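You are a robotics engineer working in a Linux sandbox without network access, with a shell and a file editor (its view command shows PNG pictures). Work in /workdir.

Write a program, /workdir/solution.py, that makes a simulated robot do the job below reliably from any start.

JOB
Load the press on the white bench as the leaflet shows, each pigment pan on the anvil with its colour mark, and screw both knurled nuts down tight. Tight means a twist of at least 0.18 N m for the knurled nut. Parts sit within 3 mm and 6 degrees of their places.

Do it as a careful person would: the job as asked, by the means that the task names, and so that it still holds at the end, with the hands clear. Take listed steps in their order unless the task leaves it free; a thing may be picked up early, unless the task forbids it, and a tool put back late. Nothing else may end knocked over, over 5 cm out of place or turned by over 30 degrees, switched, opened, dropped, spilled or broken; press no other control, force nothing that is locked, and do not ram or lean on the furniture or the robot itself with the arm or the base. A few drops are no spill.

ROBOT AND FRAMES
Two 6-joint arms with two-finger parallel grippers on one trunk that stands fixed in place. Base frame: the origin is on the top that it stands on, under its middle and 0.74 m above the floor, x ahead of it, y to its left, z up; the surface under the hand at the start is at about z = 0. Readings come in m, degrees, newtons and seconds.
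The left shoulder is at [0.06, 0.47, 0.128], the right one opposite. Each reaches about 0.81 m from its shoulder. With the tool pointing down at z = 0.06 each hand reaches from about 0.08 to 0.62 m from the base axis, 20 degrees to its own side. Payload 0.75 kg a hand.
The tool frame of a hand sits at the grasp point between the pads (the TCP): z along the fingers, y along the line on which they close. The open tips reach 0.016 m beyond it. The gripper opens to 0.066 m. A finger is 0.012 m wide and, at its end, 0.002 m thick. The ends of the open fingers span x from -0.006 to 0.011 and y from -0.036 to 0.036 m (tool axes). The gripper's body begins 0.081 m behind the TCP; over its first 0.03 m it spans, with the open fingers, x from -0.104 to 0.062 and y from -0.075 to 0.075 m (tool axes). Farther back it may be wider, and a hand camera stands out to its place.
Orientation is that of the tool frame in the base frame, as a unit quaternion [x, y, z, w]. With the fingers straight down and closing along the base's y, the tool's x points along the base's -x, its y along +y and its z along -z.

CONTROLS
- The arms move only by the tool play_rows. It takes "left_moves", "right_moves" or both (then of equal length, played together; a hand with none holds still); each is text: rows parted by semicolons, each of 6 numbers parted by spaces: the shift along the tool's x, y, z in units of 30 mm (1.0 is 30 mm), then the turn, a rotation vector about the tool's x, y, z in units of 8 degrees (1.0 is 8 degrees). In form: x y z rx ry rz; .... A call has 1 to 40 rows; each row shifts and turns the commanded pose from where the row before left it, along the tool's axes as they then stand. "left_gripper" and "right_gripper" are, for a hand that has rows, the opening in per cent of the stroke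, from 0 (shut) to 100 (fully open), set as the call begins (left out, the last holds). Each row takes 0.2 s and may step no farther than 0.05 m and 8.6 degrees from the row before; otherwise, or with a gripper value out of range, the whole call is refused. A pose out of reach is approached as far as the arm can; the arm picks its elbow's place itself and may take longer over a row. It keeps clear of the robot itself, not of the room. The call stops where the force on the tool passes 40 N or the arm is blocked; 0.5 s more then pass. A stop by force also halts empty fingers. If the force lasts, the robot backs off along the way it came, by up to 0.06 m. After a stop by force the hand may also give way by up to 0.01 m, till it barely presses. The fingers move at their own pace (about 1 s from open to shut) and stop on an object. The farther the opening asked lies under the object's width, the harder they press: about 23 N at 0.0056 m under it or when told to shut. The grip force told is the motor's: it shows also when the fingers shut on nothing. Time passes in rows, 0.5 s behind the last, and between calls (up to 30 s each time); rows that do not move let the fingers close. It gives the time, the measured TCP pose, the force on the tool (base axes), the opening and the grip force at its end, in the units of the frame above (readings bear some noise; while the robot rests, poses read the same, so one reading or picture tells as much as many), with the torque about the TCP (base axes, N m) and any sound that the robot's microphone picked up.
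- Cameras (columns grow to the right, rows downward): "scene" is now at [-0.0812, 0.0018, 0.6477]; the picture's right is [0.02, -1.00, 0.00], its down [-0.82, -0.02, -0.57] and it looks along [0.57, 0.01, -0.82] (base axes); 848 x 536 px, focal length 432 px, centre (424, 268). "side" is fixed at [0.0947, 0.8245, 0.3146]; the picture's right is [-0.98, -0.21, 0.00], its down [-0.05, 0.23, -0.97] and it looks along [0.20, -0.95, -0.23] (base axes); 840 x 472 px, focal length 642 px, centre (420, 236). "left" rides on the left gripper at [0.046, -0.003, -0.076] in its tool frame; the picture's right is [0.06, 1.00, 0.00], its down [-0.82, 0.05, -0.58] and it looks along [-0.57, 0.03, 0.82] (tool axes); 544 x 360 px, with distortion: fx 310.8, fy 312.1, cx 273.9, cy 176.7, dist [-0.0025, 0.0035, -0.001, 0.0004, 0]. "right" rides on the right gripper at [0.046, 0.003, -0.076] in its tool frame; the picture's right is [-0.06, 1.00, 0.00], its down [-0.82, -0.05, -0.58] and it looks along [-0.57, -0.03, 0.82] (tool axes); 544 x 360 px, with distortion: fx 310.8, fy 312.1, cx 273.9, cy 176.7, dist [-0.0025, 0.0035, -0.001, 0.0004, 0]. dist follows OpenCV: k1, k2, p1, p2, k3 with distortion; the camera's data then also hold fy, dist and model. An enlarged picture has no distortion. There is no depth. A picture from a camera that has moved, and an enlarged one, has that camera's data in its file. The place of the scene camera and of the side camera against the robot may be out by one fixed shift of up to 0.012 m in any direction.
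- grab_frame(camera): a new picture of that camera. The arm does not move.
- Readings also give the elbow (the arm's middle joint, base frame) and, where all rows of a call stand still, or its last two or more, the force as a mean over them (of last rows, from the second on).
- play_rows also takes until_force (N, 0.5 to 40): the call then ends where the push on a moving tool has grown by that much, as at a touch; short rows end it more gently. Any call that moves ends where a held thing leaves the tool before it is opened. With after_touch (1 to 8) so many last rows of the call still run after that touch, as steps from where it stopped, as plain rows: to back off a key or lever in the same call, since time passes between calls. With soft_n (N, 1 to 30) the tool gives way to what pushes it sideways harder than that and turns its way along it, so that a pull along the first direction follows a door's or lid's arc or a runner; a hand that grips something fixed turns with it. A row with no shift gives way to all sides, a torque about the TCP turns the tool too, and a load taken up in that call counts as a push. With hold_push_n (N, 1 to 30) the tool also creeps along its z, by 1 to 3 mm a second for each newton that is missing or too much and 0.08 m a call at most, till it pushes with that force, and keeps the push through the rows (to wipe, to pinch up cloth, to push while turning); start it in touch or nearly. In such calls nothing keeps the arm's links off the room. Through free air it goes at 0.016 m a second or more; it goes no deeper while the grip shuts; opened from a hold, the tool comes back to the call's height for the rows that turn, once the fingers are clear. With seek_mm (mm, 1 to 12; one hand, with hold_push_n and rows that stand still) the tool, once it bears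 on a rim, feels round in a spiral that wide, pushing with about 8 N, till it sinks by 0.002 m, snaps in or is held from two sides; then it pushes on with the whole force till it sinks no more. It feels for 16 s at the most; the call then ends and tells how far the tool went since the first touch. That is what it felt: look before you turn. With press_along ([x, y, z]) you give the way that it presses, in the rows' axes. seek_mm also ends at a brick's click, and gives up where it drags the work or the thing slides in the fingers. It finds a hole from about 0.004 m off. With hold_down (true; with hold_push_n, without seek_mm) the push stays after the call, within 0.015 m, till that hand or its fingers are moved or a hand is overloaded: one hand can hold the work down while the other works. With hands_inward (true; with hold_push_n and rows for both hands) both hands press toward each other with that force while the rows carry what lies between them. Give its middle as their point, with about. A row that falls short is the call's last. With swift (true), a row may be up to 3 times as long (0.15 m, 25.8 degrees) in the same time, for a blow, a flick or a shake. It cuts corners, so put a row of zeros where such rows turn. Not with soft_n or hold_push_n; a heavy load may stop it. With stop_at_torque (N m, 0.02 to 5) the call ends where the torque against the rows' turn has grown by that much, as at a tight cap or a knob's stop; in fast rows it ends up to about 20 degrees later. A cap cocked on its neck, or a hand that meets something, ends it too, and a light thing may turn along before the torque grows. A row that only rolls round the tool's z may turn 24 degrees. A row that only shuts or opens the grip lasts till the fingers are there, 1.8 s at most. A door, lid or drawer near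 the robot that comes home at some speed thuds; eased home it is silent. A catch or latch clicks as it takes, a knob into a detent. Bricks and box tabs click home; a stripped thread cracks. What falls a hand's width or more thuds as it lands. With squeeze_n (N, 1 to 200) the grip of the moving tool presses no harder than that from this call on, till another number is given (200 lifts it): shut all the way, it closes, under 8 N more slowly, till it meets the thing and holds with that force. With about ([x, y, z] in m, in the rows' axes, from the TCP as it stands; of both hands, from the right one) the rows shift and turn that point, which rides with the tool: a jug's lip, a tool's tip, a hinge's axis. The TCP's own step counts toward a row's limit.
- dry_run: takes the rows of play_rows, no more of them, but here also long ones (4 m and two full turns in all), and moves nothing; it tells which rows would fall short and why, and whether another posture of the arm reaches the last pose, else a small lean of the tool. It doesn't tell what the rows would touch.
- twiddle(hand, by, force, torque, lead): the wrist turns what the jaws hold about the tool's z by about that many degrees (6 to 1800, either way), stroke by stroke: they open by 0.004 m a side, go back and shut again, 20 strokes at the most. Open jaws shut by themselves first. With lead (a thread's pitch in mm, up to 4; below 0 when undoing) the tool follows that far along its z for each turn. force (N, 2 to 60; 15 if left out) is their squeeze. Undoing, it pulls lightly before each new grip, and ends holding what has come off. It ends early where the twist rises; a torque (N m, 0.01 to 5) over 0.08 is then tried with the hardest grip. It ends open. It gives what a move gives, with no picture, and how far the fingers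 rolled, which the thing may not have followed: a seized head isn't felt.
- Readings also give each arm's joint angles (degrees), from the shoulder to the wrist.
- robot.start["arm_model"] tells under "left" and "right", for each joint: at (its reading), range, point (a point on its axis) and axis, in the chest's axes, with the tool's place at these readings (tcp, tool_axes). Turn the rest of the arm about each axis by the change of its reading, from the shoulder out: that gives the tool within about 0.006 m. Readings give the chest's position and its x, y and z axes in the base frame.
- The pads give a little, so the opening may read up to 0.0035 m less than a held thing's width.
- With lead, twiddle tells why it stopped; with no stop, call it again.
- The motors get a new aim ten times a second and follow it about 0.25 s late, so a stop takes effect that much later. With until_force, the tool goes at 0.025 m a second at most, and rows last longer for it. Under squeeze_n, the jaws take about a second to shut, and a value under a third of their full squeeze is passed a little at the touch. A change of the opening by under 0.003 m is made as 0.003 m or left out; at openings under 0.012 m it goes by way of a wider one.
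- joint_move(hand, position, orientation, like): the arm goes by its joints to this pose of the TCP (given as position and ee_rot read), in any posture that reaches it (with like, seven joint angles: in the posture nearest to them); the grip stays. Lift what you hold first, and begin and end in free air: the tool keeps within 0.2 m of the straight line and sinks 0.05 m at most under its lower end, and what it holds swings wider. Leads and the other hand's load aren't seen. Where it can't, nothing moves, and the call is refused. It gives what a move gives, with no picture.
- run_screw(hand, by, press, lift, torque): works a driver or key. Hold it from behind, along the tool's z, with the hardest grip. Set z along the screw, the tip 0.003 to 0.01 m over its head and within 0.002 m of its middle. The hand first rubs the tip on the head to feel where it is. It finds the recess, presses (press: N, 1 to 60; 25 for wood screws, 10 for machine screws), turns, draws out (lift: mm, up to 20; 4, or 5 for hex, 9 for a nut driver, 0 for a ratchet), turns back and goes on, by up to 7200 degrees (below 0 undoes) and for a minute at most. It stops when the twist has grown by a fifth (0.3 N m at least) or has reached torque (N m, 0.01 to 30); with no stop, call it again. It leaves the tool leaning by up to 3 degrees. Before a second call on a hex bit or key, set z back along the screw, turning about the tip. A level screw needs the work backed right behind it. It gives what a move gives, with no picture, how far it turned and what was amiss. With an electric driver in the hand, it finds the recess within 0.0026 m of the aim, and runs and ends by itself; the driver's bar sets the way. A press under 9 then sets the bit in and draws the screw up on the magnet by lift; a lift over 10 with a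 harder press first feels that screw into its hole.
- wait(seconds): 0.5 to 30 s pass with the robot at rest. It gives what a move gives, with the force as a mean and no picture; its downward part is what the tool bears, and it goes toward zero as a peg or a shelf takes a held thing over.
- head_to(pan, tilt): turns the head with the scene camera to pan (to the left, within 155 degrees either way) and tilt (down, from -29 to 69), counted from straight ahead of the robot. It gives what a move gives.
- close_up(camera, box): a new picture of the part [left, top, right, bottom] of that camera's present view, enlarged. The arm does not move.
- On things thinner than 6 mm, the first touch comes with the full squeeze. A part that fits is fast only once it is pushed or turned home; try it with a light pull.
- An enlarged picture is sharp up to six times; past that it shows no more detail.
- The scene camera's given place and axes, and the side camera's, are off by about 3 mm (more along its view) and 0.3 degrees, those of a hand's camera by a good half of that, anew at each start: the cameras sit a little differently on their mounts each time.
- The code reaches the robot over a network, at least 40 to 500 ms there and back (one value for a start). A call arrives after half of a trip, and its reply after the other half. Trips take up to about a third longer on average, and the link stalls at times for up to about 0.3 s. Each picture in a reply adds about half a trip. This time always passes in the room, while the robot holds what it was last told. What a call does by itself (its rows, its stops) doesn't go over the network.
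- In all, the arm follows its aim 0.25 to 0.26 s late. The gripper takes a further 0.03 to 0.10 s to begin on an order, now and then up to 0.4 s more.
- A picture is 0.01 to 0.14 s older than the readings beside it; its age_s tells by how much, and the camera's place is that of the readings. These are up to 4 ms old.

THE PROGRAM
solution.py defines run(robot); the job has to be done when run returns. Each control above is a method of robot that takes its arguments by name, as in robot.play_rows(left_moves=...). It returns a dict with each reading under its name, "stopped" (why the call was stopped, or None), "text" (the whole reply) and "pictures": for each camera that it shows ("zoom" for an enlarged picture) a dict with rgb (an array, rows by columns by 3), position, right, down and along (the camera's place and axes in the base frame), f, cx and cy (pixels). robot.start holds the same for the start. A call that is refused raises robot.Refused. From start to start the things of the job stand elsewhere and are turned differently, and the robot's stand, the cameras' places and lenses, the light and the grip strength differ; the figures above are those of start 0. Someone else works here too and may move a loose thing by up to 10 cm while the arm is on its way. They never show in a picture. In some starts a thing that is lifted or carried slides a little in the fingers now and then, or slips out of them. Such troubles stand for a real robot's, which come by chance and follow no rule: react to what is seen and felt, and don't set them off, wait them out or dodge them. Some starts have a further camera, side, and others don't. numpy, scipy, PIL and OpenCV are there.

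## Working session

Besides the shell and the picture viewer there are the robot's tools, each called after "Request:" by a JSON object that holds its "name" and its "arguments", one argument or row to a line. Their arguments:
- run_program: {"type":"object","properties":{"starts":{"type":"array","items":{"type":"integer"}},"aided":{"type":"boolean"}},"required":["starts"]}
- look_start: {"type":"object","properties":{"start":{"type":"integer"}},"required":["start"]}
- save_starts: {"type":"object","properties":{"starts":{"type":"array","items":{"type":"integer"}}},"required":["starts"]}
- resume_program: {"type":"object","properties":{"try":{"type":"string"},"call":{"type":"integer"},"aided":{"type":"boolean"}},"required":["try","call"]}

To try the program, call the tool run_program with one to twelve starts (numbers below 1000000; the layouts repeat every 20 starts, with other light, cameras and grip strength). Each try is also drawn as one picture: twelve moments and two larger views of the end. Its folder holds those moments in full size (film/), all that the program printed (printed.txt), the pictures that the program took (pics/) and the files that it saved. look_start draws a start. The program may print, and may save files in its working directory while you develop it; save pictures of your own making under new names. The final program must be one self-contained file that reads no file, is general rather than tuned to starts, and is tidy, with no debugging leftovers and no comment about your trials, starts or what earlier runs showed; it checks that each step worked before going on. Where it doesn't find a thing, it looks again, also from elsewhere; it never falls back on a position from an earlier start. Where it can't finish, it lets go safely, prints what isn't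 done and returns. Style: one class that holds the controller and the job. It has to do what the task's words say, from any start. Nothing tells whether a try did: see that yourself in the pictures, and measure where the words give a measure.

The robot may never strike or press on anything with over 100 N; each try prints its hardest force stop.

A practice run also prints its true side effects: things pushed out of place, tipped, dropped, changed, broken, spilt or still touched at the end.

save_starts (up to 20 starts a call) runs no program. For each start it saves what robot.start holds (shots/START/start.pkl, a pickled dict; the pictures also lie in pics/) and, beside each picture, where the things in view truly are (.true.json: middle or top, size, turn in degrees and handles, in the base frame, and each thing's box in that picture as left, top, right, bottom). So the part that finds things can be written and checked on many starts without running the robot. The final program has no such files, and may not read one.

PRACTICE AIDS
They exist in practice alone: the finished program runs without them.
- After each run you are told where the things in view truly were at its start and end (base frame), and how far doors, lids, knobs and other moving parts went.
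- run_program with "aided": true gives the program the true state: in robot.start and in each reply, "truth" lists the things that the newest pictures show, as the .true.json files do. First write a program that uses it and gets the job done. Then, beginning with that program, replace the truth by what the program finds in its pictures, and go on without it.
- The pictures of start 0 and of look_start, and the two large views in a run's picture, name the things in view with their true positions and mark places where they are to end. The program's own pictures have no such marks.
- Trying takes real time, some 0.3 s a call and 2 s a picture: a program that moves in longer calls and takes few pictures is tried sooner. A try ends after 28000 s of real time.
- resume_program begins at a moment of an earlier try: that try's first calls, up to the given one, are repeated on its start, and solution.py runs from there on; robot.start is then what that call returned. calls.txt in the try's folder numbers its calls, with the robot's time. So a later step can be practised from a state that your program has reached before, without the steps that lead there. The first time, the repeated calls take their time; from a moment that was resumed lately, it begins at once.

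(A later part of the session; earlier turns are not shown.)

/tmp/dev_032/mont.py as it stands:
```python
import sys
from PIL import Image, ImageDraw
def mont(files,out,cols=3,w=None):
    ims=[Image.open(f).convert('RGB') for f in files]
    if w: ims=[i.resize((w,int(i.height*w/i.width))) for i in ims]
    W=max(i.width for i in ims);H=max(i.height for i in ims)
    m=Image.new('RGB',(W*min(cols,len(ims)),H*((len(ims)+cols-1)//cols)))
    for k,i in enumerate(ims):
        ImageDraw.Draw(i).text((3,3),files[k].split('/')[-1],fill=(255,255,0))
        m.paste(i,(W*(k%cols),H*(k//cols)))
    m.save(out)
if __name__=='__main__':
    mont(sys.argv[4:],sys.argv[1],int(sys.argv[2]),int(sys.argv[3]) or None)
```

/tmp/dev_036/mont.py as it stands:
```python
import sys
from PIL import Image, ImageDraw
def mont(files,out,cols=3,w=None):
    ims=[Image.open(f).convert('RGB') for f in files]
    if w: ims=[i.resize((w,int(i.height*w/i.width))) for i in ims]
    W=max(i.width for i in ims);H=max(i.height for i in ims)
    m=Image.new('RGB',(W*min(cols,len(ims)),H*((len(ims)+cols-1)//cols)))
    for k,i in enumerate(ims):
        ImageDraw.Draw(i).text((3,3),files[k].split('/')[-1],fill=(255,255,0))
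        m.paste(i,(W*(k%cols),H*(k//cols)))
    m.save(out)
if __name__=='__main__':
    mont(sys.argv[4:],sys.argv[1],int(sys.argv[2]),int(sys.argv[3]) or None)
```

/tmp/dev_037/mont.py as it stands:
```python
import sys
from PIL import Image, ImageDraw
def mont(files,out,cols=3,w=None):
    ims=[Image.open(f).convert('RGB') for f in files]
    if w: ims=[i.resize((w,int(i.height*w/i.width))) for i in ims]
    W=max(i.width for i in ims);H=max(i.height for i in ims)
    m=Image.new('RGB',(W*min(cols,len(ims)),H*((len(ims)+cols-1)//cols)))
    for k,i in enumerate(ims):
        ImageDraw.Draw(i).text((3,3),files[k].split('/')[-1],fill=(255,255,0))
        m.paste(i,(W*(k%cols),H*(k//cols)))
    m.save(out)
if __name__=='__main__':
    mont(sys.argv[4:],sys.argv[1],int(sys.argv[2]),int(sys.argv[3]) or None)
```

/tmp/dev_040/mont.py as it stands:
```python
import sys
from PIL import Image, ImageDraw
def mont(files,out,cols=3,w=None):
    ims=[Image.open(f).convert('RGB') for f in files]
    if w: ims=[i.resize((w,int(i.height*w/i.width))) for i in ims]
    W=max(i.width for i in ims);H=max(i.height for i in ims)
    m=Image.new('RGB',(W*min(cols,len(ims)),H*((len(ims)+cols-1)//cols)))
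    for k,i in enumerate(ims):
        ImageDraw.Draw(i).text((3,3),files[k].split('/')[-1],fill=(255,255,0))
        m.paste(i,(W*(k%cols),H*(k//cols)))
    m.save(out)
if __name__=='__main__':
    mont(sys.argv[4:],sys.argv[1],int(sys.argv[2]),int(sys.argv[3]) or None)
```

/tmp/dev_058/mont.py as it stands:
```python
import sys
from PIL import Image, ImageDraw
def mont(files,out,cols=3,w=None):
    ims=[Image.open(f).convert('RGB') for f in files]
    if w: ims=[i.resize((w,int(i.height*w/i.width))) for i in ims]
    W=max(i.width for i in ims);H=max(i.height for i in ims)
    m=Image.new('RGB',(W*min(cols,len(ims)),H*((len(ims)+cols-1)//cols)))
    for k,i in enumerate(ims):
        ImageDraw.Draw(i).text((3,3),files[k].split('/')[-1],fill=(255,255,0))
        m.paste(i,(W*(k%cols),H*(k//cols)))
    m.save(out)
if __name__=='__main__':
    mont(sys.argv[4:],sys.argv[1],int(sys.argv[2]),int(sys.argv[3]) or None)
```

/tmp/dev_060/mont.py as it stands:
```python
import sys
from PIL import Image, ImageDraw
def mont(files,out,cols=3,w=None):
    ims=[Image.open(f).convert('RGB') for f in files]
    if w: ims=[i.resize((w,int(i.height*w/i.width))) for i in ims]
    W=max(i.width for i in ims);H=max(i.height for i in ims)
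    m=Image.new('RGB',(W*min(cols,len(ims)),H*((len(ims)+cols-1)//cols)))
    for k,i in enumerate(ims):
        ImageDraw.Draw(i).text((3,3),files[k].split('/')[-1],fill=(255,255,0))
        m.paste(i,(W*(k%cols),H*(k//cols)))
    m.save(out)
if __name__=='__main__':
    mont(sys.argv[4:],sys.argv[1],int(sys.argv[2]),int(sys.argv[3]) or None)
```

```bash
cd /workdir/dev; cat p2_shapes.py | sed -n 1,221p
```

```text
# ---------------------------------------------------------------- shapes
# A shape has edges and round walls to be matched in pictures, and solids that hide things or can be hit.
# An edge sample is a row: point, tangent, outward direction, kind of contrast, weight as a part of
# the outline, weight on the near side (where an upper edge only parts two faces of one colour), and
# the number of the loose piece that it belongs to, if any.
# A wall is: x of its axis, lower and upper end, radius, number of samples, kind of contrast.

ANY, BRIGHT, DARK, TINT = range(4)
ANVILS, POSTS = (-48.0, 0.0, 48.0), (-86.0, 86.0)
BASE_TOP, ANVIL_TOP, SHOULDER_TOP, THREAD_END, POST_TOP, MARK_Y = 14.0, 22.0, 48.0, 70.0, 92.0, -28.0


def samples(points, tangents, outward, kind, weight):
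    count = len(points)
    parts = [np.broadcast_to(np.array(a, float), (count, 3)) for a in (points, tangents, outward)]
    return np.hstack(parts + [np.tile(np.r_[kind, np.broadcast_to(weight, 2), 0], (count, 1))])


def ring(x, z, radius, count, kind=ANY, weight=1.0):
    angle = (np.arange(count) + 0.5) * 2 * np.pi / count
    out = np.c_[np.cos(angle), np.sin(angle), 0 * angle]
    return samples([x, 0, z] + radius * out, np.cross([0, 0, 1], out), out, kind, weight)


def line(start, end, count, outward, kind=ANY, weight=1.0):
    start, end = np.array(start, float), np.array(end, float)
    along = (np.arange(count)[:, None] + 1) / (count + 1)
    return samples(start + along * (end - start), (end - start) / norm(end - start), outward, kind, weight)


def outline(x, y, z, half, counts, kind=ANY, weight=1.0):
    a, b = half
    return np.vstack([line((x - a, y + s * b, z), (x + a, y + s * b, z), counts[0], (0, s, 0), kind, weight)
                      for s in (-1, 1)]
                     + [line((x + s * a, y - b, z), (x + s * a, y + b, z), counts[1], (s, 0, 0), kind, weight)
                        for s in (-1, 1)])


def solid(x, low, high, size, holes=()):
    """An upright cylinder (size is a radius) or a box (size is two half widths), with bores."""
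    return Record(x=x, low=low, high=high, size=size, holes=holes)


def shape(edges, walls, solids, height, radius, round_=True, rough=0.09, clear=1.0):
    """rough is how far the true edges may stray from these, clear how well they show."""
    return Record(edges=np.vstack(edges), walls=walls, solids=solids, height=height, radius=radius, round=round_,
                  rough=rough, clear=clear)


def press_shape():
    edges = [outline(0, 0, BASE_TOP - 0.3, (104.8, 35.8), (36, 12), DARK, (1, 0.3)),
             outline(0, 0, 2.3, (104.8, 35.8), (18, 6), DARK, 0.3)]
    walls, solids = [], [solid(0, 2.3, BASE_TOP - 0.3, (104.8, 35.8))]
    for x in ANVILS:
        edges += [ring(x, ANVIL_TOP - 0.3, 12.9, 32, BRIGHT),
                  outline(x, MARK_Y, BASE_TOP, (14.05, 5.1), (8, 4), TINT)]
        solids.append(solid(x, BASE_TOP, ANVIL_TOP - 0.3, 12.9))
    for x in POSTS:
        edges += [ring(x, SHOULDER_TOP - 0.1, 7.95, 16, ANY, 0.6), ring(x, POST_TOP, 2.9, 10, ANY, 0.6)]
        walls += [(x, BASE_TOP + 4, SHOULDER_TOP, 8.0, 7, ANY), (x, SHOULDER_TOP, POST_TOP - 1.5, 3.93, 16, ANY)]
        solids += [solid(x, BASE_TOP, SHOULDER_TOP - 0.1, 8.0), solid(x, SHOULDER_TOP, POST_TOP - 0.8, 3.93)]
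    return shape(edges, walls, solids, POST_TOP, 111.0, False)


def plate_shape():
    edges = [outline(0, 0, 6, (100, 18), (50, 8), TINT, (1, 0.25)), outline(0, 0, 0, (100, 18), (50, 8), TINT, 0.75)]
    edges += [ring(x, 6, 6.8, 24) for x in ANVILS]
    edges += [ring(x, 18, r, 16) for x in POSTS for r in (9.5, 4.6)]
    solids = [solid(0, 0, 6, (100, 18), [(x, 6.8) for x in ANVILS] + [(x, 4.6) for x in POSTS])]
    solids += [solid(x, 6, 18, 9.5, [(x, 4.6)]) for x in POSTS]
    return shape(edges, [(x, 6, 18, 9.5, 2, ANY) for x in POSTS], solids, 18.0, 102.0, False)


def bar_shape():
    edges = [outline(0, 0, 9.9, (99.9, 11.9), (50, 10), ANY, (1, 0.25)),
             outline(0, 0, 0.2, (100, 12), (50, 10), ANY, 0.75)]
    edges += [ring(x, 9.9, 4.75, 24) for x in POSTS]
    return shape(edges, [], [solid(0, 0.2, 9.9, (100, 12), [(x, 4.75) for x in POSTS])], 10.0, 101.0, False)


SHAPES = {
    "press": press_shape(),
    "pan": shape([ring(0, 4, 12.2, 64, TINT), ring(0, 4, 13.0, 40, BRIGHT, 0.5)], [],
                 [solid(0, 0.5, 4, 13.0)], 4.0, 13.0),
    "collar": shape([ring(0, 21.4, 19, 56), ring(0, 22, 15.45, 36, ANY, 0.5), ring(0, 20.2, 13.6, 48),
                     ring(0, 0.5, 19, 32, ANY, 0.3), ring(0, 1.8, 13.6, 24, ANY, 0.3)],
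                    [(0, 1, 21, 19, 2, ANY)], [solid(0, 1.8, 20.2, 19, [(0, 13.6)])], 22.0, 19.0),
    "tile": shape([ring(0, 6.1, 12.5, 64, ANY, (1, 0)), ring(0, 0.9, 12.5, 64), ring(0, 7, 11.6, 48, ANY, 0.4)], [],
                  [solid(0, 0.9, 6.1, 12.5)], 7.0, 12.5),
    "plunger": shape([ring(0, 7.7, 12.6, 48), ring(0, 0.5, 12.6, 36, ANY, 0.7), ring(0, 33, 4.0, 20),
                      ring(0, 30.2, 6.1, 20, ANY, 0.5)], [(0, 10, 30, 6.0, 10, ANY)],
                     [solid(0, 0.5, 7.7, 12.5), solid(0, 7.7, 30.4, 6.0)], 33.0, 12.5),
    "plate": plate_shape(),
    "bar": bar_shape(),
    "nut": shape([ring(0, 15, 13.55, 56, ANY, (1, 0.4)), ring(0, 15, 4.3, 32), ring(0, 5.5, 14.1, 48, ANY, 0.8)],
                 [(0, 6, 14, 14.1, 2, ANY)], [solid(0, 5.5, 14.2, 14.1, [(0, 4.3)]), solid(0, 0, 5.5, 7.6, [(0, 4.3)])],
                 15.0, 14.4, rough=0.25),
}
# On its side a part is known by its whole outline, and a plunger is told from its shadow by its colour.
FALLEN_SHAPES = dict(
    SHAPES,
    collar=shape([ring(0, z, radius, 48) for z, radius in ((0, 15.45), (0.6, 19), (21.4, 19), (22, 15.45))],
                 [(0, 1, 21, 19, 20, ANY)], SHAPES["collar"].solids, 22.0, 19.0, clear=0.8),
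    nut=shape([SHAPES["nut"].edges, ring(0, 0.3, 7.5, 32)], [(0, 6, 14, 14.1, 16, ANY), (0, 0, 5, 7.5, 8, ANY)],
              SHAPES["nut"].solids, 15.0, 14.4, rough=0.25),
    plunger=shape([ring(0, 7.7, 12.6, 36, ANY, 0.7), ring(0, 0.5, 12.6, 36, ANY, 0.7), ring(0, 33, 4.0, 12, TINT),
                   ring(0, 30.2, 6.1, 12, ANY, 0.5)], [(0, 10, 30, 6.0, 14, TINT), (0, 0, 8, 12.5, 6, TINT)],
                  SHAPES["plunger"].solids, 33.0, 12.5),
)
UPTURNED_SHAPES = {
    "pan": shape([ring(0, 3.8, 13, 64), ring(0, 0.2, 13, 32, ANY, 0.4)], [], SHAPES["pan"].solids, 4.0, 13.0),
    "nut": shape([ring(0, 15, 8, 40), ring(0, 15, 4.3, 32), ring(0, 9, 13.55, 56, ANY, (1, 0.4)), ring(0, 1, 14, 40)],
                 [], [solid(0, 1, 8.8, 14), solid(0, 8.8, 15, 8, [(0, 4.3)])], 15.0, 14.4, rough=0.25),
}


def joined(body, other, x, z):
    """A shape with another one standing on it as a loose piece, less the rims of its close-fitting holes."""
    edges = other.edges * np.r_[np.ones(10), 0.6, 0.6, 0] + np.r_[x, 0, z, np.zeros(9), body.edges[:, 12].max() + 1]
    edges = edges[distance_to(edges[:, :3], [s for s in body.solids if s.high > z + 3]) > 1.2]
    solids = [solid(x + s.x, z + s.low, z + s.high, s.size, [(x + at, r) for at, r in s.holes]) for s in other.solids]
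    return shape([body.edges, edges], body.walls, body.solids + solids, body.height, body.radius, False)


def level_edges(body, eye):
    """The fixed edges of a shape, with the weights that they have from this side."""
    edges = body.edges.copy()
    near = ((eye - edges[:, :3]) * edges[:, 6:9]).sum(1) > 0
    edges[near, 10] = edges[near, 11]
    return edges[edges[:, 10] > 0]


def edges_seen_from(body, eye):
    """The fixed edges of a shape and the outlines of its round walls."""
    edges = [level_edges(body, eye)]
    for x, low, high, radius, count, kind in body.walls:
        towards = np.arctan2(eye[1], eye[0] - x)
        opening = np.arccos(min(1.0, radius / np.hypot(eye[0] - x, eye[1])))
        for angle in (towards - opening, towards + opening):
            out = np.array([np.cos(angle), np.sin(angle), 0])
            edges.append(line([x, 0, low] + radius * out, [x, 0, high] + radius * out, count, out, kind))
    return np.vstack(edges)


def flank(body, eye):
    """Points on that side of a round part which faces the eye."""
    _, low, high, radius, *_ = body.walls[0]
    return [(*(radius * eye[:2] / norm(eye[:2])), z) for z in np.linspace(low, high, 9)]


def hidden(points, eye, solids, slack):
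    """Which points lie behind the solids, these being grown by slack."""
    ray = eye - points
    ray[np.abs(ray) < 1e-9] = 1e-9

    def slab(axis, low, high):
        a, b = (low - points[:, axis]) / ray[:, axis], (high - points[:, axis]) / ray[:, axis]
        return np.minimum(a, b), np.maximum(a, b)

    def tube(x, radius):
        start = points[:, :2] - (x, 0)
        a, b = (ray[:, :2] ** 2).sum(1), (start * ray[:, :2]).sum(1)
        square = b * b - a * ((start ** 2).sum(1) - radius ** 2)
        root = np.sqrt(np.maximum(square, 0))
        return np.where(square > 0, (-b - root) / a, 9), np.where(square > 0, (root - b) / a, -9)

    result = np.zeros(len(points), bool)
    for part in solids:
        spans = [slab(2, part.low - slack, part.high + slack)]
        if np.isscalar(part.size):
            spans.append(tube(part.x, part.size + slack))
        else:
            a, b = np.add(part.size, slack)
            spans += [slab(0, part.x - a, part.x + a), slab(1, -b, b)]
        enter = np.maximum(np.max([s[0] for s in spans], 0), 0)
        leave = np.minimum(np.min([s[1] for s in spans], 0), 1)
        behind = leave > enter
        for x, radius in part.holes:
            a, b = tube(x, radius - slack)
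            behind &= (a > enter) | (b < leave)
        result |= behind
    return result


def distance_to(points, solids):
    """Distance from points to the nearest of the solids; bores count as filled."""
    best = np.full(points.shape[:-1], np.inf)
    for part in solids:
        x, y = points[..., 0] - part.x, points[..., 1]
        gaps = [np.maximum(part.low - points[..., 2], points[..., 2] - part.high)]
        if np.isscalar(part.size):
            gaps.append(np.hypot(x, y) - part.size)
        else:
            gaps += [np.abs(x) - part.size[0], np.abs(y) - part.size[1]]
        gaps = np.array(gaps)
        best = np.minimum(best, norm(np.maximum(gaps, 0), axis=0) + np.minimum(gaps.max(0), 0))
    return best


# The finger on the side of +y in the tool frame, y counted from its pad.
TIP_NEAR, TIP_FAR, TIP_Z = 8.4, -1.6, 16.3
TIP_MIDDLE = (TIP_NEAR + TIP_FAR) / 2
FINGER_EDGES = (((TIP_NEAR, 0.1, TIP_Z - 0.1), (TIP_FAR, 0.1, TIP_Z + 0.1), 10, (0, -1, 0)),
                ((TIP_FAR, 0.1, TIP_Z + 0.1), (-9.1, 0.1, -30.1), 24, (0, -1, 0)),
                ((TIP_NEAR, 1.5, TIP_Z - 0.1), (14.8, 15.2, -15.1), 24, (1, 1, 1)))
FINGER_HULLS = (((TIP_NEAR, 0, TIP_Z), (TIP_NEAR, 1.5, TIP_Z), (TIP_FAR, 0, TIP_Z), (19.5, 25, -38), (19.5, 0, -38),
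                 (-19, 3.6, -55), (-19, 45, -55), (19.5, 45, -55)),
                ((20, 0, -36), (20, 30, -36), (28, 0, -47), (28, 34, -47), (28, 0, -58), (28, 34, -58),
                 (0, 4, -58), (0, 34, -58)))


def on_finger(points, side, opening):
    return (np.array(points, float) + (0, opening / 2, 0)) * (1, side, 1)


def fingers_shape(opening):
    edges = [line(on_finger(a, side, opening), on_finger(b, side, opening), count, np.multiply(out, (1, side, 1)), DARK)
             for side in (-1, 1) for a, b, count, out in FINGER_EDGES]
    return shape(edges, [], [], TIP_Z, 40, False)
```

```bash
cd /workdir/dev; python3 mont.py /tmp/m.png 2 816 ../runs/062_start89/o0503.jpg ../runs/062_start89/o0579.jpg ../runs/062_start89/o0865.jpg ../runs/061_start72/o0619.jpg
```

```text
(no output)
```

View /tmp/m.png

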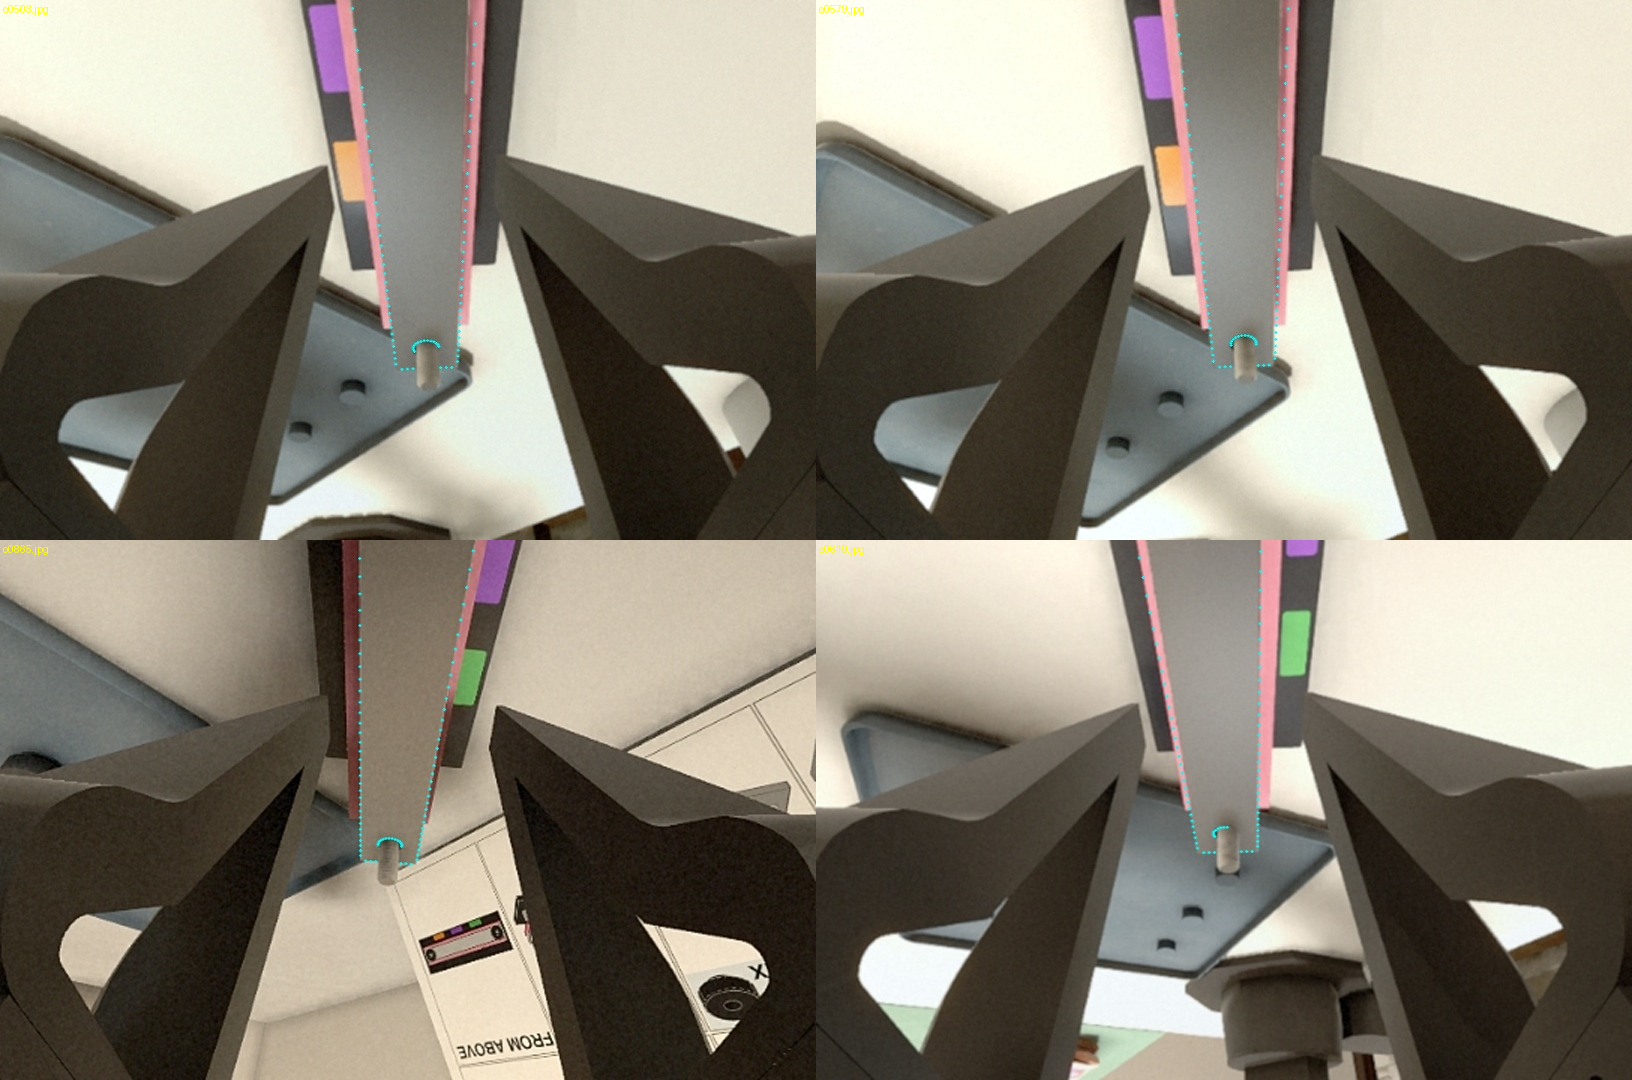

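```bash
cd /workdir/dev; sed -n 1,215p p3_vision.py; cat rp.py dv.py | head -60
```

```text
# ---------------------------------------------------------------- pictures

GAMMA = 2.2
PLAY = np.array([0.9, 0.9, 0.005, 0.12])  # of a piece in the press: along x and y, in yaw and in outline


def make_view(picture):
    """A picture with its lens, its stated pose and the channels, linear in light, in which edges are sought."""
    rgb = np.asarray(picture["rgb"], np.float32)
    light = 255 * (rgb / 255) ** GAMMA
    r, g, b = cv2.split(light)
    tint = norm(rgb - rgb.mean(2, keepdims=True), axis=2) * 1.5
    channels = cv2.merge([(r + g + b) / 3, (r - b) / 2, (2 * g - r - b) / 3.5, tint])
    level = 255 * (cv2.GaussianBlur(channels[..., 0], (0, 0), 1.5) / 255) ** (1 / GAMMA) + 2
    gain = cv2.merge([8 / np.sqrt(level) / (GAMMA * (level / 255) ** (GAMMA - 1))] * 3 + [8 / np.sqrt(level)])
    axes = np.array([picture["right"], picture["down"], picture["along"]], float).T
    return Record(rgb=rgb, channels=cv2.GaussianBlur(channels, (0, 0), 0.7), gain=gain, size=np.array(rgb.shape[1::-1]),
                  pose=rigid(Rotation.from_matrix(axes).as_matrix(), np.array(picture["position"]) * 1000),
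                  focal=np.array([picture["f"], picture.get("fy", picture["f"])], float),
                  centre=np.array([picture["cx"], picture["cy"]]) - 0.5,
                  lens=np.array(picture.get("dist", np.zeros(5)), float), free=np.ones(rgb.shape[:2], np.uint8))


def project(view, points):
    """Pixels of points in the camera's frame."""
    flat = np.clip(points[..., :2] / np.maximum(points[..., 2:], 1.0), -4, 4)
    x, y = flat[..., :1], flat[..., 1:]
    k1, k2, p1, p2, k3 = view.lens
    r = np.minimum(x * x + y * y, 1.5)
    flat = flat * (1 + r * (k1 + r * (k2 + r * k3))) + np.concatenate(
        [2 * p1 * x * y + p2 * (r + 2 * x * x), p1 * (r + 2 * y * y) + 2 * p2 * x * y], -1)
    return flat * view.focal + view.centre


def lookup(image, pixels):
    """Interpolated values of an image at a table of pixels."""
    pixels = np.asarray(pixels, np.float32)
    return cv2.remap(image, pixels[..., 0], pixels[..., 1], cv2.INTER_LINEAR, borderMode=cv2.BORDER_REPLICATE)


def in_sight(view, pixels):
    inside = (pixels > 2).all(-1) & (pixels < view.size - 3).all(-1)
    cells = np.clip(np.round(pixels), 0, view.size - 1).astype(int)
    return inside & (view.free[cells[..., 1], cells[..., 0]] > 0)


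def mask_fingers(view, tool, opening):
    """Marks the pixels that the fingers cover; tool is their frame as the camera sees it."""
    for side in (-1, 1):
        for hull in FINGER_HULLS:
            pixels = project(view, apply(tool, on_finger(hull, side, opening)))
            cv2.fillConvexPoly(view.free, cv2.convexHull(np.round(pixels).astype(np.int32)), 0)
    rim = int(view.focal[0] * 0.006) + 2
    view.free = cv2.erode(view.free, cv2.getStructuringElement(cv2.MORPH_ELLIPSE, (2 * rim + 1, 2 * rim + 1)))


def shown(body, edges, pose, covers):
    """The edge samples that neither the shape itself nor its covers hide from the camera."""
    keep = ~hidden(edges[:, :3], inv(pose)[:3, 3], body.solids, -0.2)
    for other, other_pose in covers:
        back = inv(other_pose)
        keep &= ~hidden(apply(back @ pose, edges[:, :3]), back[:3, 3], other.solids, 0.6)
    return edges[keep]


def traced(view, body, pose, covers=()):
    """The edge samples of a shape that should show, with their pixels and outward normals."""
    edges = shown(body, edges_seen_from(body, inv(pose)[:3, 3]), pose, covers)
    points = apply(pose, edges[:, :3])
    pixels = project(view, points)
    keep = (points[:, 2] > 15) & in_sight(view, pixels)
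    edges, points, pixels = edges[keep], points[keep], pixels[keep]
    tangent = project(view, points + 0.05 * edges[:, 3:6] @ pose[:3, :3].T) - pixels
    outward = project(view, points + 0.05 * edges[:, 6:9] @ pose[:3, :3].T) - pixels
    normals = np.c_[-tangent[:, 1], tangent[:, 0]] / (norm(tangent, axis=1, keepdims=True) + 1e-9)
    normals *= np.where((normals * outward).sum(1, keepdims=True) < 0, -1, 1)
    return Record(points=edges[:, :3], pixels=pixels, normals=normals, kinds=edges[:, 9].astype(int),
                  weights=edges[:, 10], pieces=edges[:, 12], depth=np.median(points[:, 2]) if len(points) else 1.0)


def contrast(change, kind):
    """Strength of an edge of the given kind from the channels' change in the outward direction."""
    if kind == ANY:
        return norm(change[..., :3], axis=-1)
    return np.maximum({BRIGHT: -change[..., 0], DARK: change[..., 0], TINT: -change[..., 3]}[kind], 0)


def edge_candidates(view, trace, reach):
    """Offsets and strengths of the four best edges along each sample's normal."""
    offsets = np.arange(-reach - 1, reach + 1.01, 0.5)
    across = trace.normals[:, ::-1] * (-1, 1)
    ray = trace.pixels[:, None] + offsets[:, None] * trace.normals[:, None]
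    profile = sum(lookup(view.channels, ray + k * across[:, None]) for k in (-1.5, 0, 1.5)) / 3
    change, offsets = profile[:, 2:] - profile[:, :-2], offsets[1:-1]
    strength, weighted = np.zeros((2,) + change.shape[:2])
    gain = lookup(view.gain, ray[:, 1:-1])
    for kind in set(trace.kinds):
        rows = trace.kinds == kind
        strength[rows], weighted[rows] = contrast(change[rows], kind), contrast(change[rows] * gain[rows], kind)
    before, middle, after = strength[:, :-2], strength[:, 1:-1], strength[:, 2:]
    peak = (middle >= before) & (middle > after) & in_sight(view, ray[:, 2:-2])
    place = offsets[1:-1] + 0.25 * (before - after) / np.minimum(before - 2 * middle + after, -1e-6)
    middle = np.where(peak, weighted[:, 1:-1], 0)
    best = np.argsort(-middle, axis=1)[:, :4]
    return np.take_along_axis(place, best, 1), np.take_along_axis(middle, best, 1)


def refine(view, body, start, prior, covariance, covers=(), blur=1.5):
    """Fits a shape to the edges, held loosely to the prior pose.

    Further unknowns let all edges lie a bit outward, and each loose piece shift, turn and swell by its play.
    """
    pieces = np.arange(body.edges[:, 12].max()) + 1
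    pose, width, extras = start, None, np.zeros(1 + len(PLAY) * len(pieces))
    stiffness = np.diag(np.r_[np.zeros(7), np.tile(PLAY, len(pieces)) ** -2])
    stiffness[:6, :6] = inv(covariance)
    for _ in range(12):
        trace = traced(view, body, pose, covers)
        seen = trace.weights.sum()
        if seen < 10:
            return Record(pose=pose, information=np.zeros((6, 6)), score=0.0, seen=seen, surprise=0.0)
        scale = view.focal[0] / trace.depth
        finest = np.hypot(0.8, body.rough * scale)
        last = width is not None and width <= 1.02 * finest
        width = max(finest, blur * scale if width is None else width * 0.62)
        points = apply(pose, trace.points)
        pull = trace.normals * view.focal / points[:, 2:]
        pull = np.c_[pull, -(pull * points[:, :2]).sum(1) / points[:, 2]] @ pose[:3, :3]
        pull = np.c_[pull, np.cross(trace.points, pull), np.full(len(pull), scale)]
        jacobian = np.hstack([pull] + [pull[:, (0, 1, 5, 6)] * (trace.pieces == k)[:, None] for k in pieces])
        trace.pixels += trace.normals * (jacobian[:, 6:] @ extras)[:, None]
        offsets, strengths = edge_candidates(view, trace, np.ceil(2.5 * width + 1))
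        presence = strengths ** 2 / (strengths ** 2 + 2.7 ** 2)
        noise = np.hypot(0.2, 0.04 * scale) * np.sqrt(max(1.0, seen / 16)) * max(1.0, width / 2.5)
        stiffness[6, 6] = np.hypot(0.3 / scale, 0.04) ** -2
        step, away = np.zeros(len(stiffness)), np.r_[step_of(inv(prior) @ pose), extras]
        for _ in range(4):
            misses = offsets - (jacobian @ step)[:, None]
            votes = presence * np.sqrt(strengths / (strengths + 12)) * np.exp(-0.5 * (misses / width) ** 2)
            votes *= (trace.weights * np.sqrt(votes.max(1)) / (votes.sum(1) + 0.03))[:, None]
            normal = jacobian.T @ (jacobian * votes.sum(1)[:, None]) / noise ** 2
            step += np.linalg.solve(normal + stiffness,
                                    jacobian.T @ (votes * misses).sum(1) / noise ** 2 - stiffness @ (away + step))
        pose, extras = pose @ nudge(step[:6]), extras + step[6:]
        if last:
            break
    information = normal[:6, :6] - normal[:6, 6:] @ np.linalg.solve((normal + stiffness)[6:, 6:], normal[6:, :6])
    support = presence * (strengths / (strengths + 12)) ** 0.15 * np.exp(-0.5 * (misses / width) ** 2)
    away = np.r_[step_of(inv(prior) @ pose), 0, extras[1:]]
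    return Record(pose=pose, information=information, score=trace.weights @ support.max(1) / seen, seen=seen,
                  surprise=away @ stiffness @ away)


def voter(view, plane, cell, half, rim):
    """A function that gives the support of edge samples for each shift, in cells, along a plane."""
    steps = np.arange(-half - rim, half + rim + 1) * cell
    grid = np.stack(np.meshgrid(steps, steps, [0.0]), -1)[:, :, 0]
    blur = 0.5 * cell * view.focal[0] / max(norm(plane[:3, 3]), 60)
    smooth, gains = cv2.GaussianBlur(view.channels, (0, 0), blur), 1 / cv2.GaussianBlur(1 / view.gain, (0, 0), 2 * blur)

    @cache
    def slopes(level):
        points = apply(plane, grid + (0, 0, level))
        pixels = project(view, points)
        flat, visible = lookup(smooth, pixels), in_sight(view, pixels) & (points[..., 2] > 15)
        gain = lookup(gains, pixels) * visible[..., None]
        return [cv2.Sobel(flat, -1, *axis, scale=0.125) * gain for axis in ((1, 0), (0, 1))]

    @cache
    def support(level, kind, sector):
        (gx, gy), a, b = slopes(level), cos(sector * np.pi / 12), sin(sector * np.pi / 12)
        strength = np.maximum(contrast(a * gx + b * gy, kind) - 0.7 * contrast(a * gy - b * gx, ANY), 0)
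        return strength / (strength + 6)

    def vote(points, outward, kinds, weights):
        votes = np.zeros((2 * half + 1, 2 * half + 1), np.float32)
        cells = np.clip(np.round(points[:, :2] / cell).astype(int) + rim, 0, 2 * rim)
        sectors = np.round(np.arctan2(outward[:, 1], outward[:, 0]) * 12 / np.pi).astype(int)
        for (x, y), sector, (level, kind, weight) in zip(cells, sectors, np.c_[points[:, 2], kinds, weights].tolist()):
            layer = support(round(level), int(kind), sector % (12 if kind == ANY else 24))
            votes += weight * layer[y:y + len(votes), x:x + len(votes)]
        return cv2.GaussianBlur(votes, (0, 0), 0.7) - 0.6 * cv2.GaussianBlur(votes, (0, 0), 4)

    return vote


def peaks_of(votes, count):
    peaks = np.argwhere((votes >= cv2.dilate(votes, np.ones((7, 7)))) & (votes > 0))
    return peaks[np.argsort(-votes[tuple(peaks.T)])[:count]]


def search(view, body, pose, radius, turns, count, covers=()):
    """The best supported poses of a shape that is slid and turned in its own plane, with their support."""
    cell = (1.0 if body.round else 1.6) * (1.0 if radius < 60 else 1.4)
    half = int(radius / cell) + 1
    vote = voter(view, pose, cell, half, int(body.radius / cell) + 2)
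    edges = shown(body, level_edges(body, inv(pose)[:3, 3]), pose, covers)
    edges = edges[::max(1, len(edges) // 110)]
    best, best_turn = np.zeros((2, 2 * half + 1, 2 * half + 1), np.float32)
    for turn in turns:
        spin = standing(yaw=turn)
        votes = vote(apply(spin, edges[:, :3]), apply(spin, edges[:, 6:9]), edges[:, 9], edges[:, 10])
        best_turn[votes > best] = turn
        best = np.maximum(best, votes)
    return [(best[y, x], pose @ standing((x - half) * cell, (y - half) * cell, 0, best_turn[y, x]))
            for y, x in peaks_of(best, count)]


def rummage(view, body, poses, radius, count):
    """The best supported places of a shape that is slid across the picture from any of these poses on one ray."""
    cell, origin = 1.0 if body.round else 1.6, np.mean([pose[:3, 3] for pose in poses], 0)
    half, found = int(radius / cell) + 1, []
    vote = voter(view, rigid(None, origin), cell, half, int(1.5 * np.hypot(body.radius, body.height) / cell))
    for pose in poses:
# replay observations: rp.py RUN kind [from to [draw]]
from dv import *
def pictures(run):
    pics=sorted([f[:-4] for f in glob.glob(run+'/pics/*.png') if '/000_' not in f],key=lambda f:int(os.path.basename(f).split('_')[0]))
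    calls=[int(l.split()[0]) for l in open(run+'/calls.txt') if 'grab_frame' in l or 'close_up' in l]
    return dict(zip(calls[::-1],pics[::-1]))
@cache
def loaded(n):
    b=SHAPES['press']
    for k,x in STEPS[:n]:
        if k not in ('tile','nut','tighten'): b=joined(b,SHAPES[k],x,PARTS[k].seat)
    return b
def view_of(P,o):
    v=make_view(load(P[o['n']]))
    if o['tool'] is not None and o['kind']!='fingers': mask_fingers(v,o['tool'],o['opening'])
    return v
if __name__=='__main__':
    run,kind=sys.argv[1:3]; a,b=(int(sys.argv[3]),int(sys.argv[4])) if len(sys.argv)>3 else (0,9999)
    P=pictures(run); ims=[]
    for o in pickle.load(open(run+'/obs.pkl','rb')):
        if o['kind']==kind and a<=o['n']<=b and o['tool'] is not None and o['score']>0.2:
            v=view_of(P,o); cov=[(SHAPES[k],p) for k,p in o['covers']]
            body=loaded(o['loaded']) if kind=='press' else SHAPES[kind]; f=fit(v,body,o['guess'],o['cov'],cov)
            print(o['n'],'z' if v.focal[0]>450 else 'w','held' if o['held'] else '','%.2f->%.2f/%d/%.0f'%(o['score'],f.score,f.seen,f.surprise),dg(step_of(inv(o['guess'])@f.pose)).round(1),'old',dg(step_of(inv(o['guess'])@o['pose'])).round(1))
            ims.append(draw(v,[(body,f.pose,cov)],1.1,str(o['n'])))
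    if len(sys.argv)>5: tile(ims[-6:],3,'/tmp/m.png')
import os,json,pickle,glob,sys,time
D=os.path.dirname(os.path.abspath(__file__))
exec(''.join(open(f).read() for f in sorted(glob.glob(D+'/p[0-9]_*.py'))))
from PIL import Image
np.set_printoptions(precision=2, suppress=True, linewidth=200)
def load(f):
    d=json.load(open(f+'.json')); d['rgb']=np.array(Image.open(f+'.png').convert('RGB')); return d
def draw(v,items,sc=1,text=''):
    im=v.rgb.astype(np.uint8).copy(); edge=v.free-cv2.erode(v.free,np.ones((3,3))); im[edge>0]=(255,0,0)
    im=cv2.resize(im,None,fx=sc,fy=sc,interpolation=cv2.INTER_CUBIC if sc>1 else cv2.INTER_AREA)
    for k,(body,pose,covers) in enumerate(items):
        for u in (traced(v,body,pose,covers).pixels+.5)*sc-.5: cv2.circle(im,(int(u[0]*16),int(u[1]*16)),12,[(0,255,255),(255,255,0),(0,255,0)][k%3],-1,cv2.LINE_AA,4)
    cv2.putText(im,text,(3,14),0,0.45,(255,255,0),1)
    return im
def tile(ims,cols,out):
    H=max(i.shape[0] for i in ims);W=max(i.shape[1] for i in ims); m=np.zeros((H*((len(ims)+cols-1)//cols),W*cols,3),np.uint8)
    for k,i in enumerate(ims): m[H*(k//cols):H*(k//cols)+i.shape[0],W*(k%cols):W*(k%cols)+i.shape[1]]=i
    Image.fromarray(m).save(out)
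def dg(s): return np.r_[s[:3],np.degrees(s[3:])]
```

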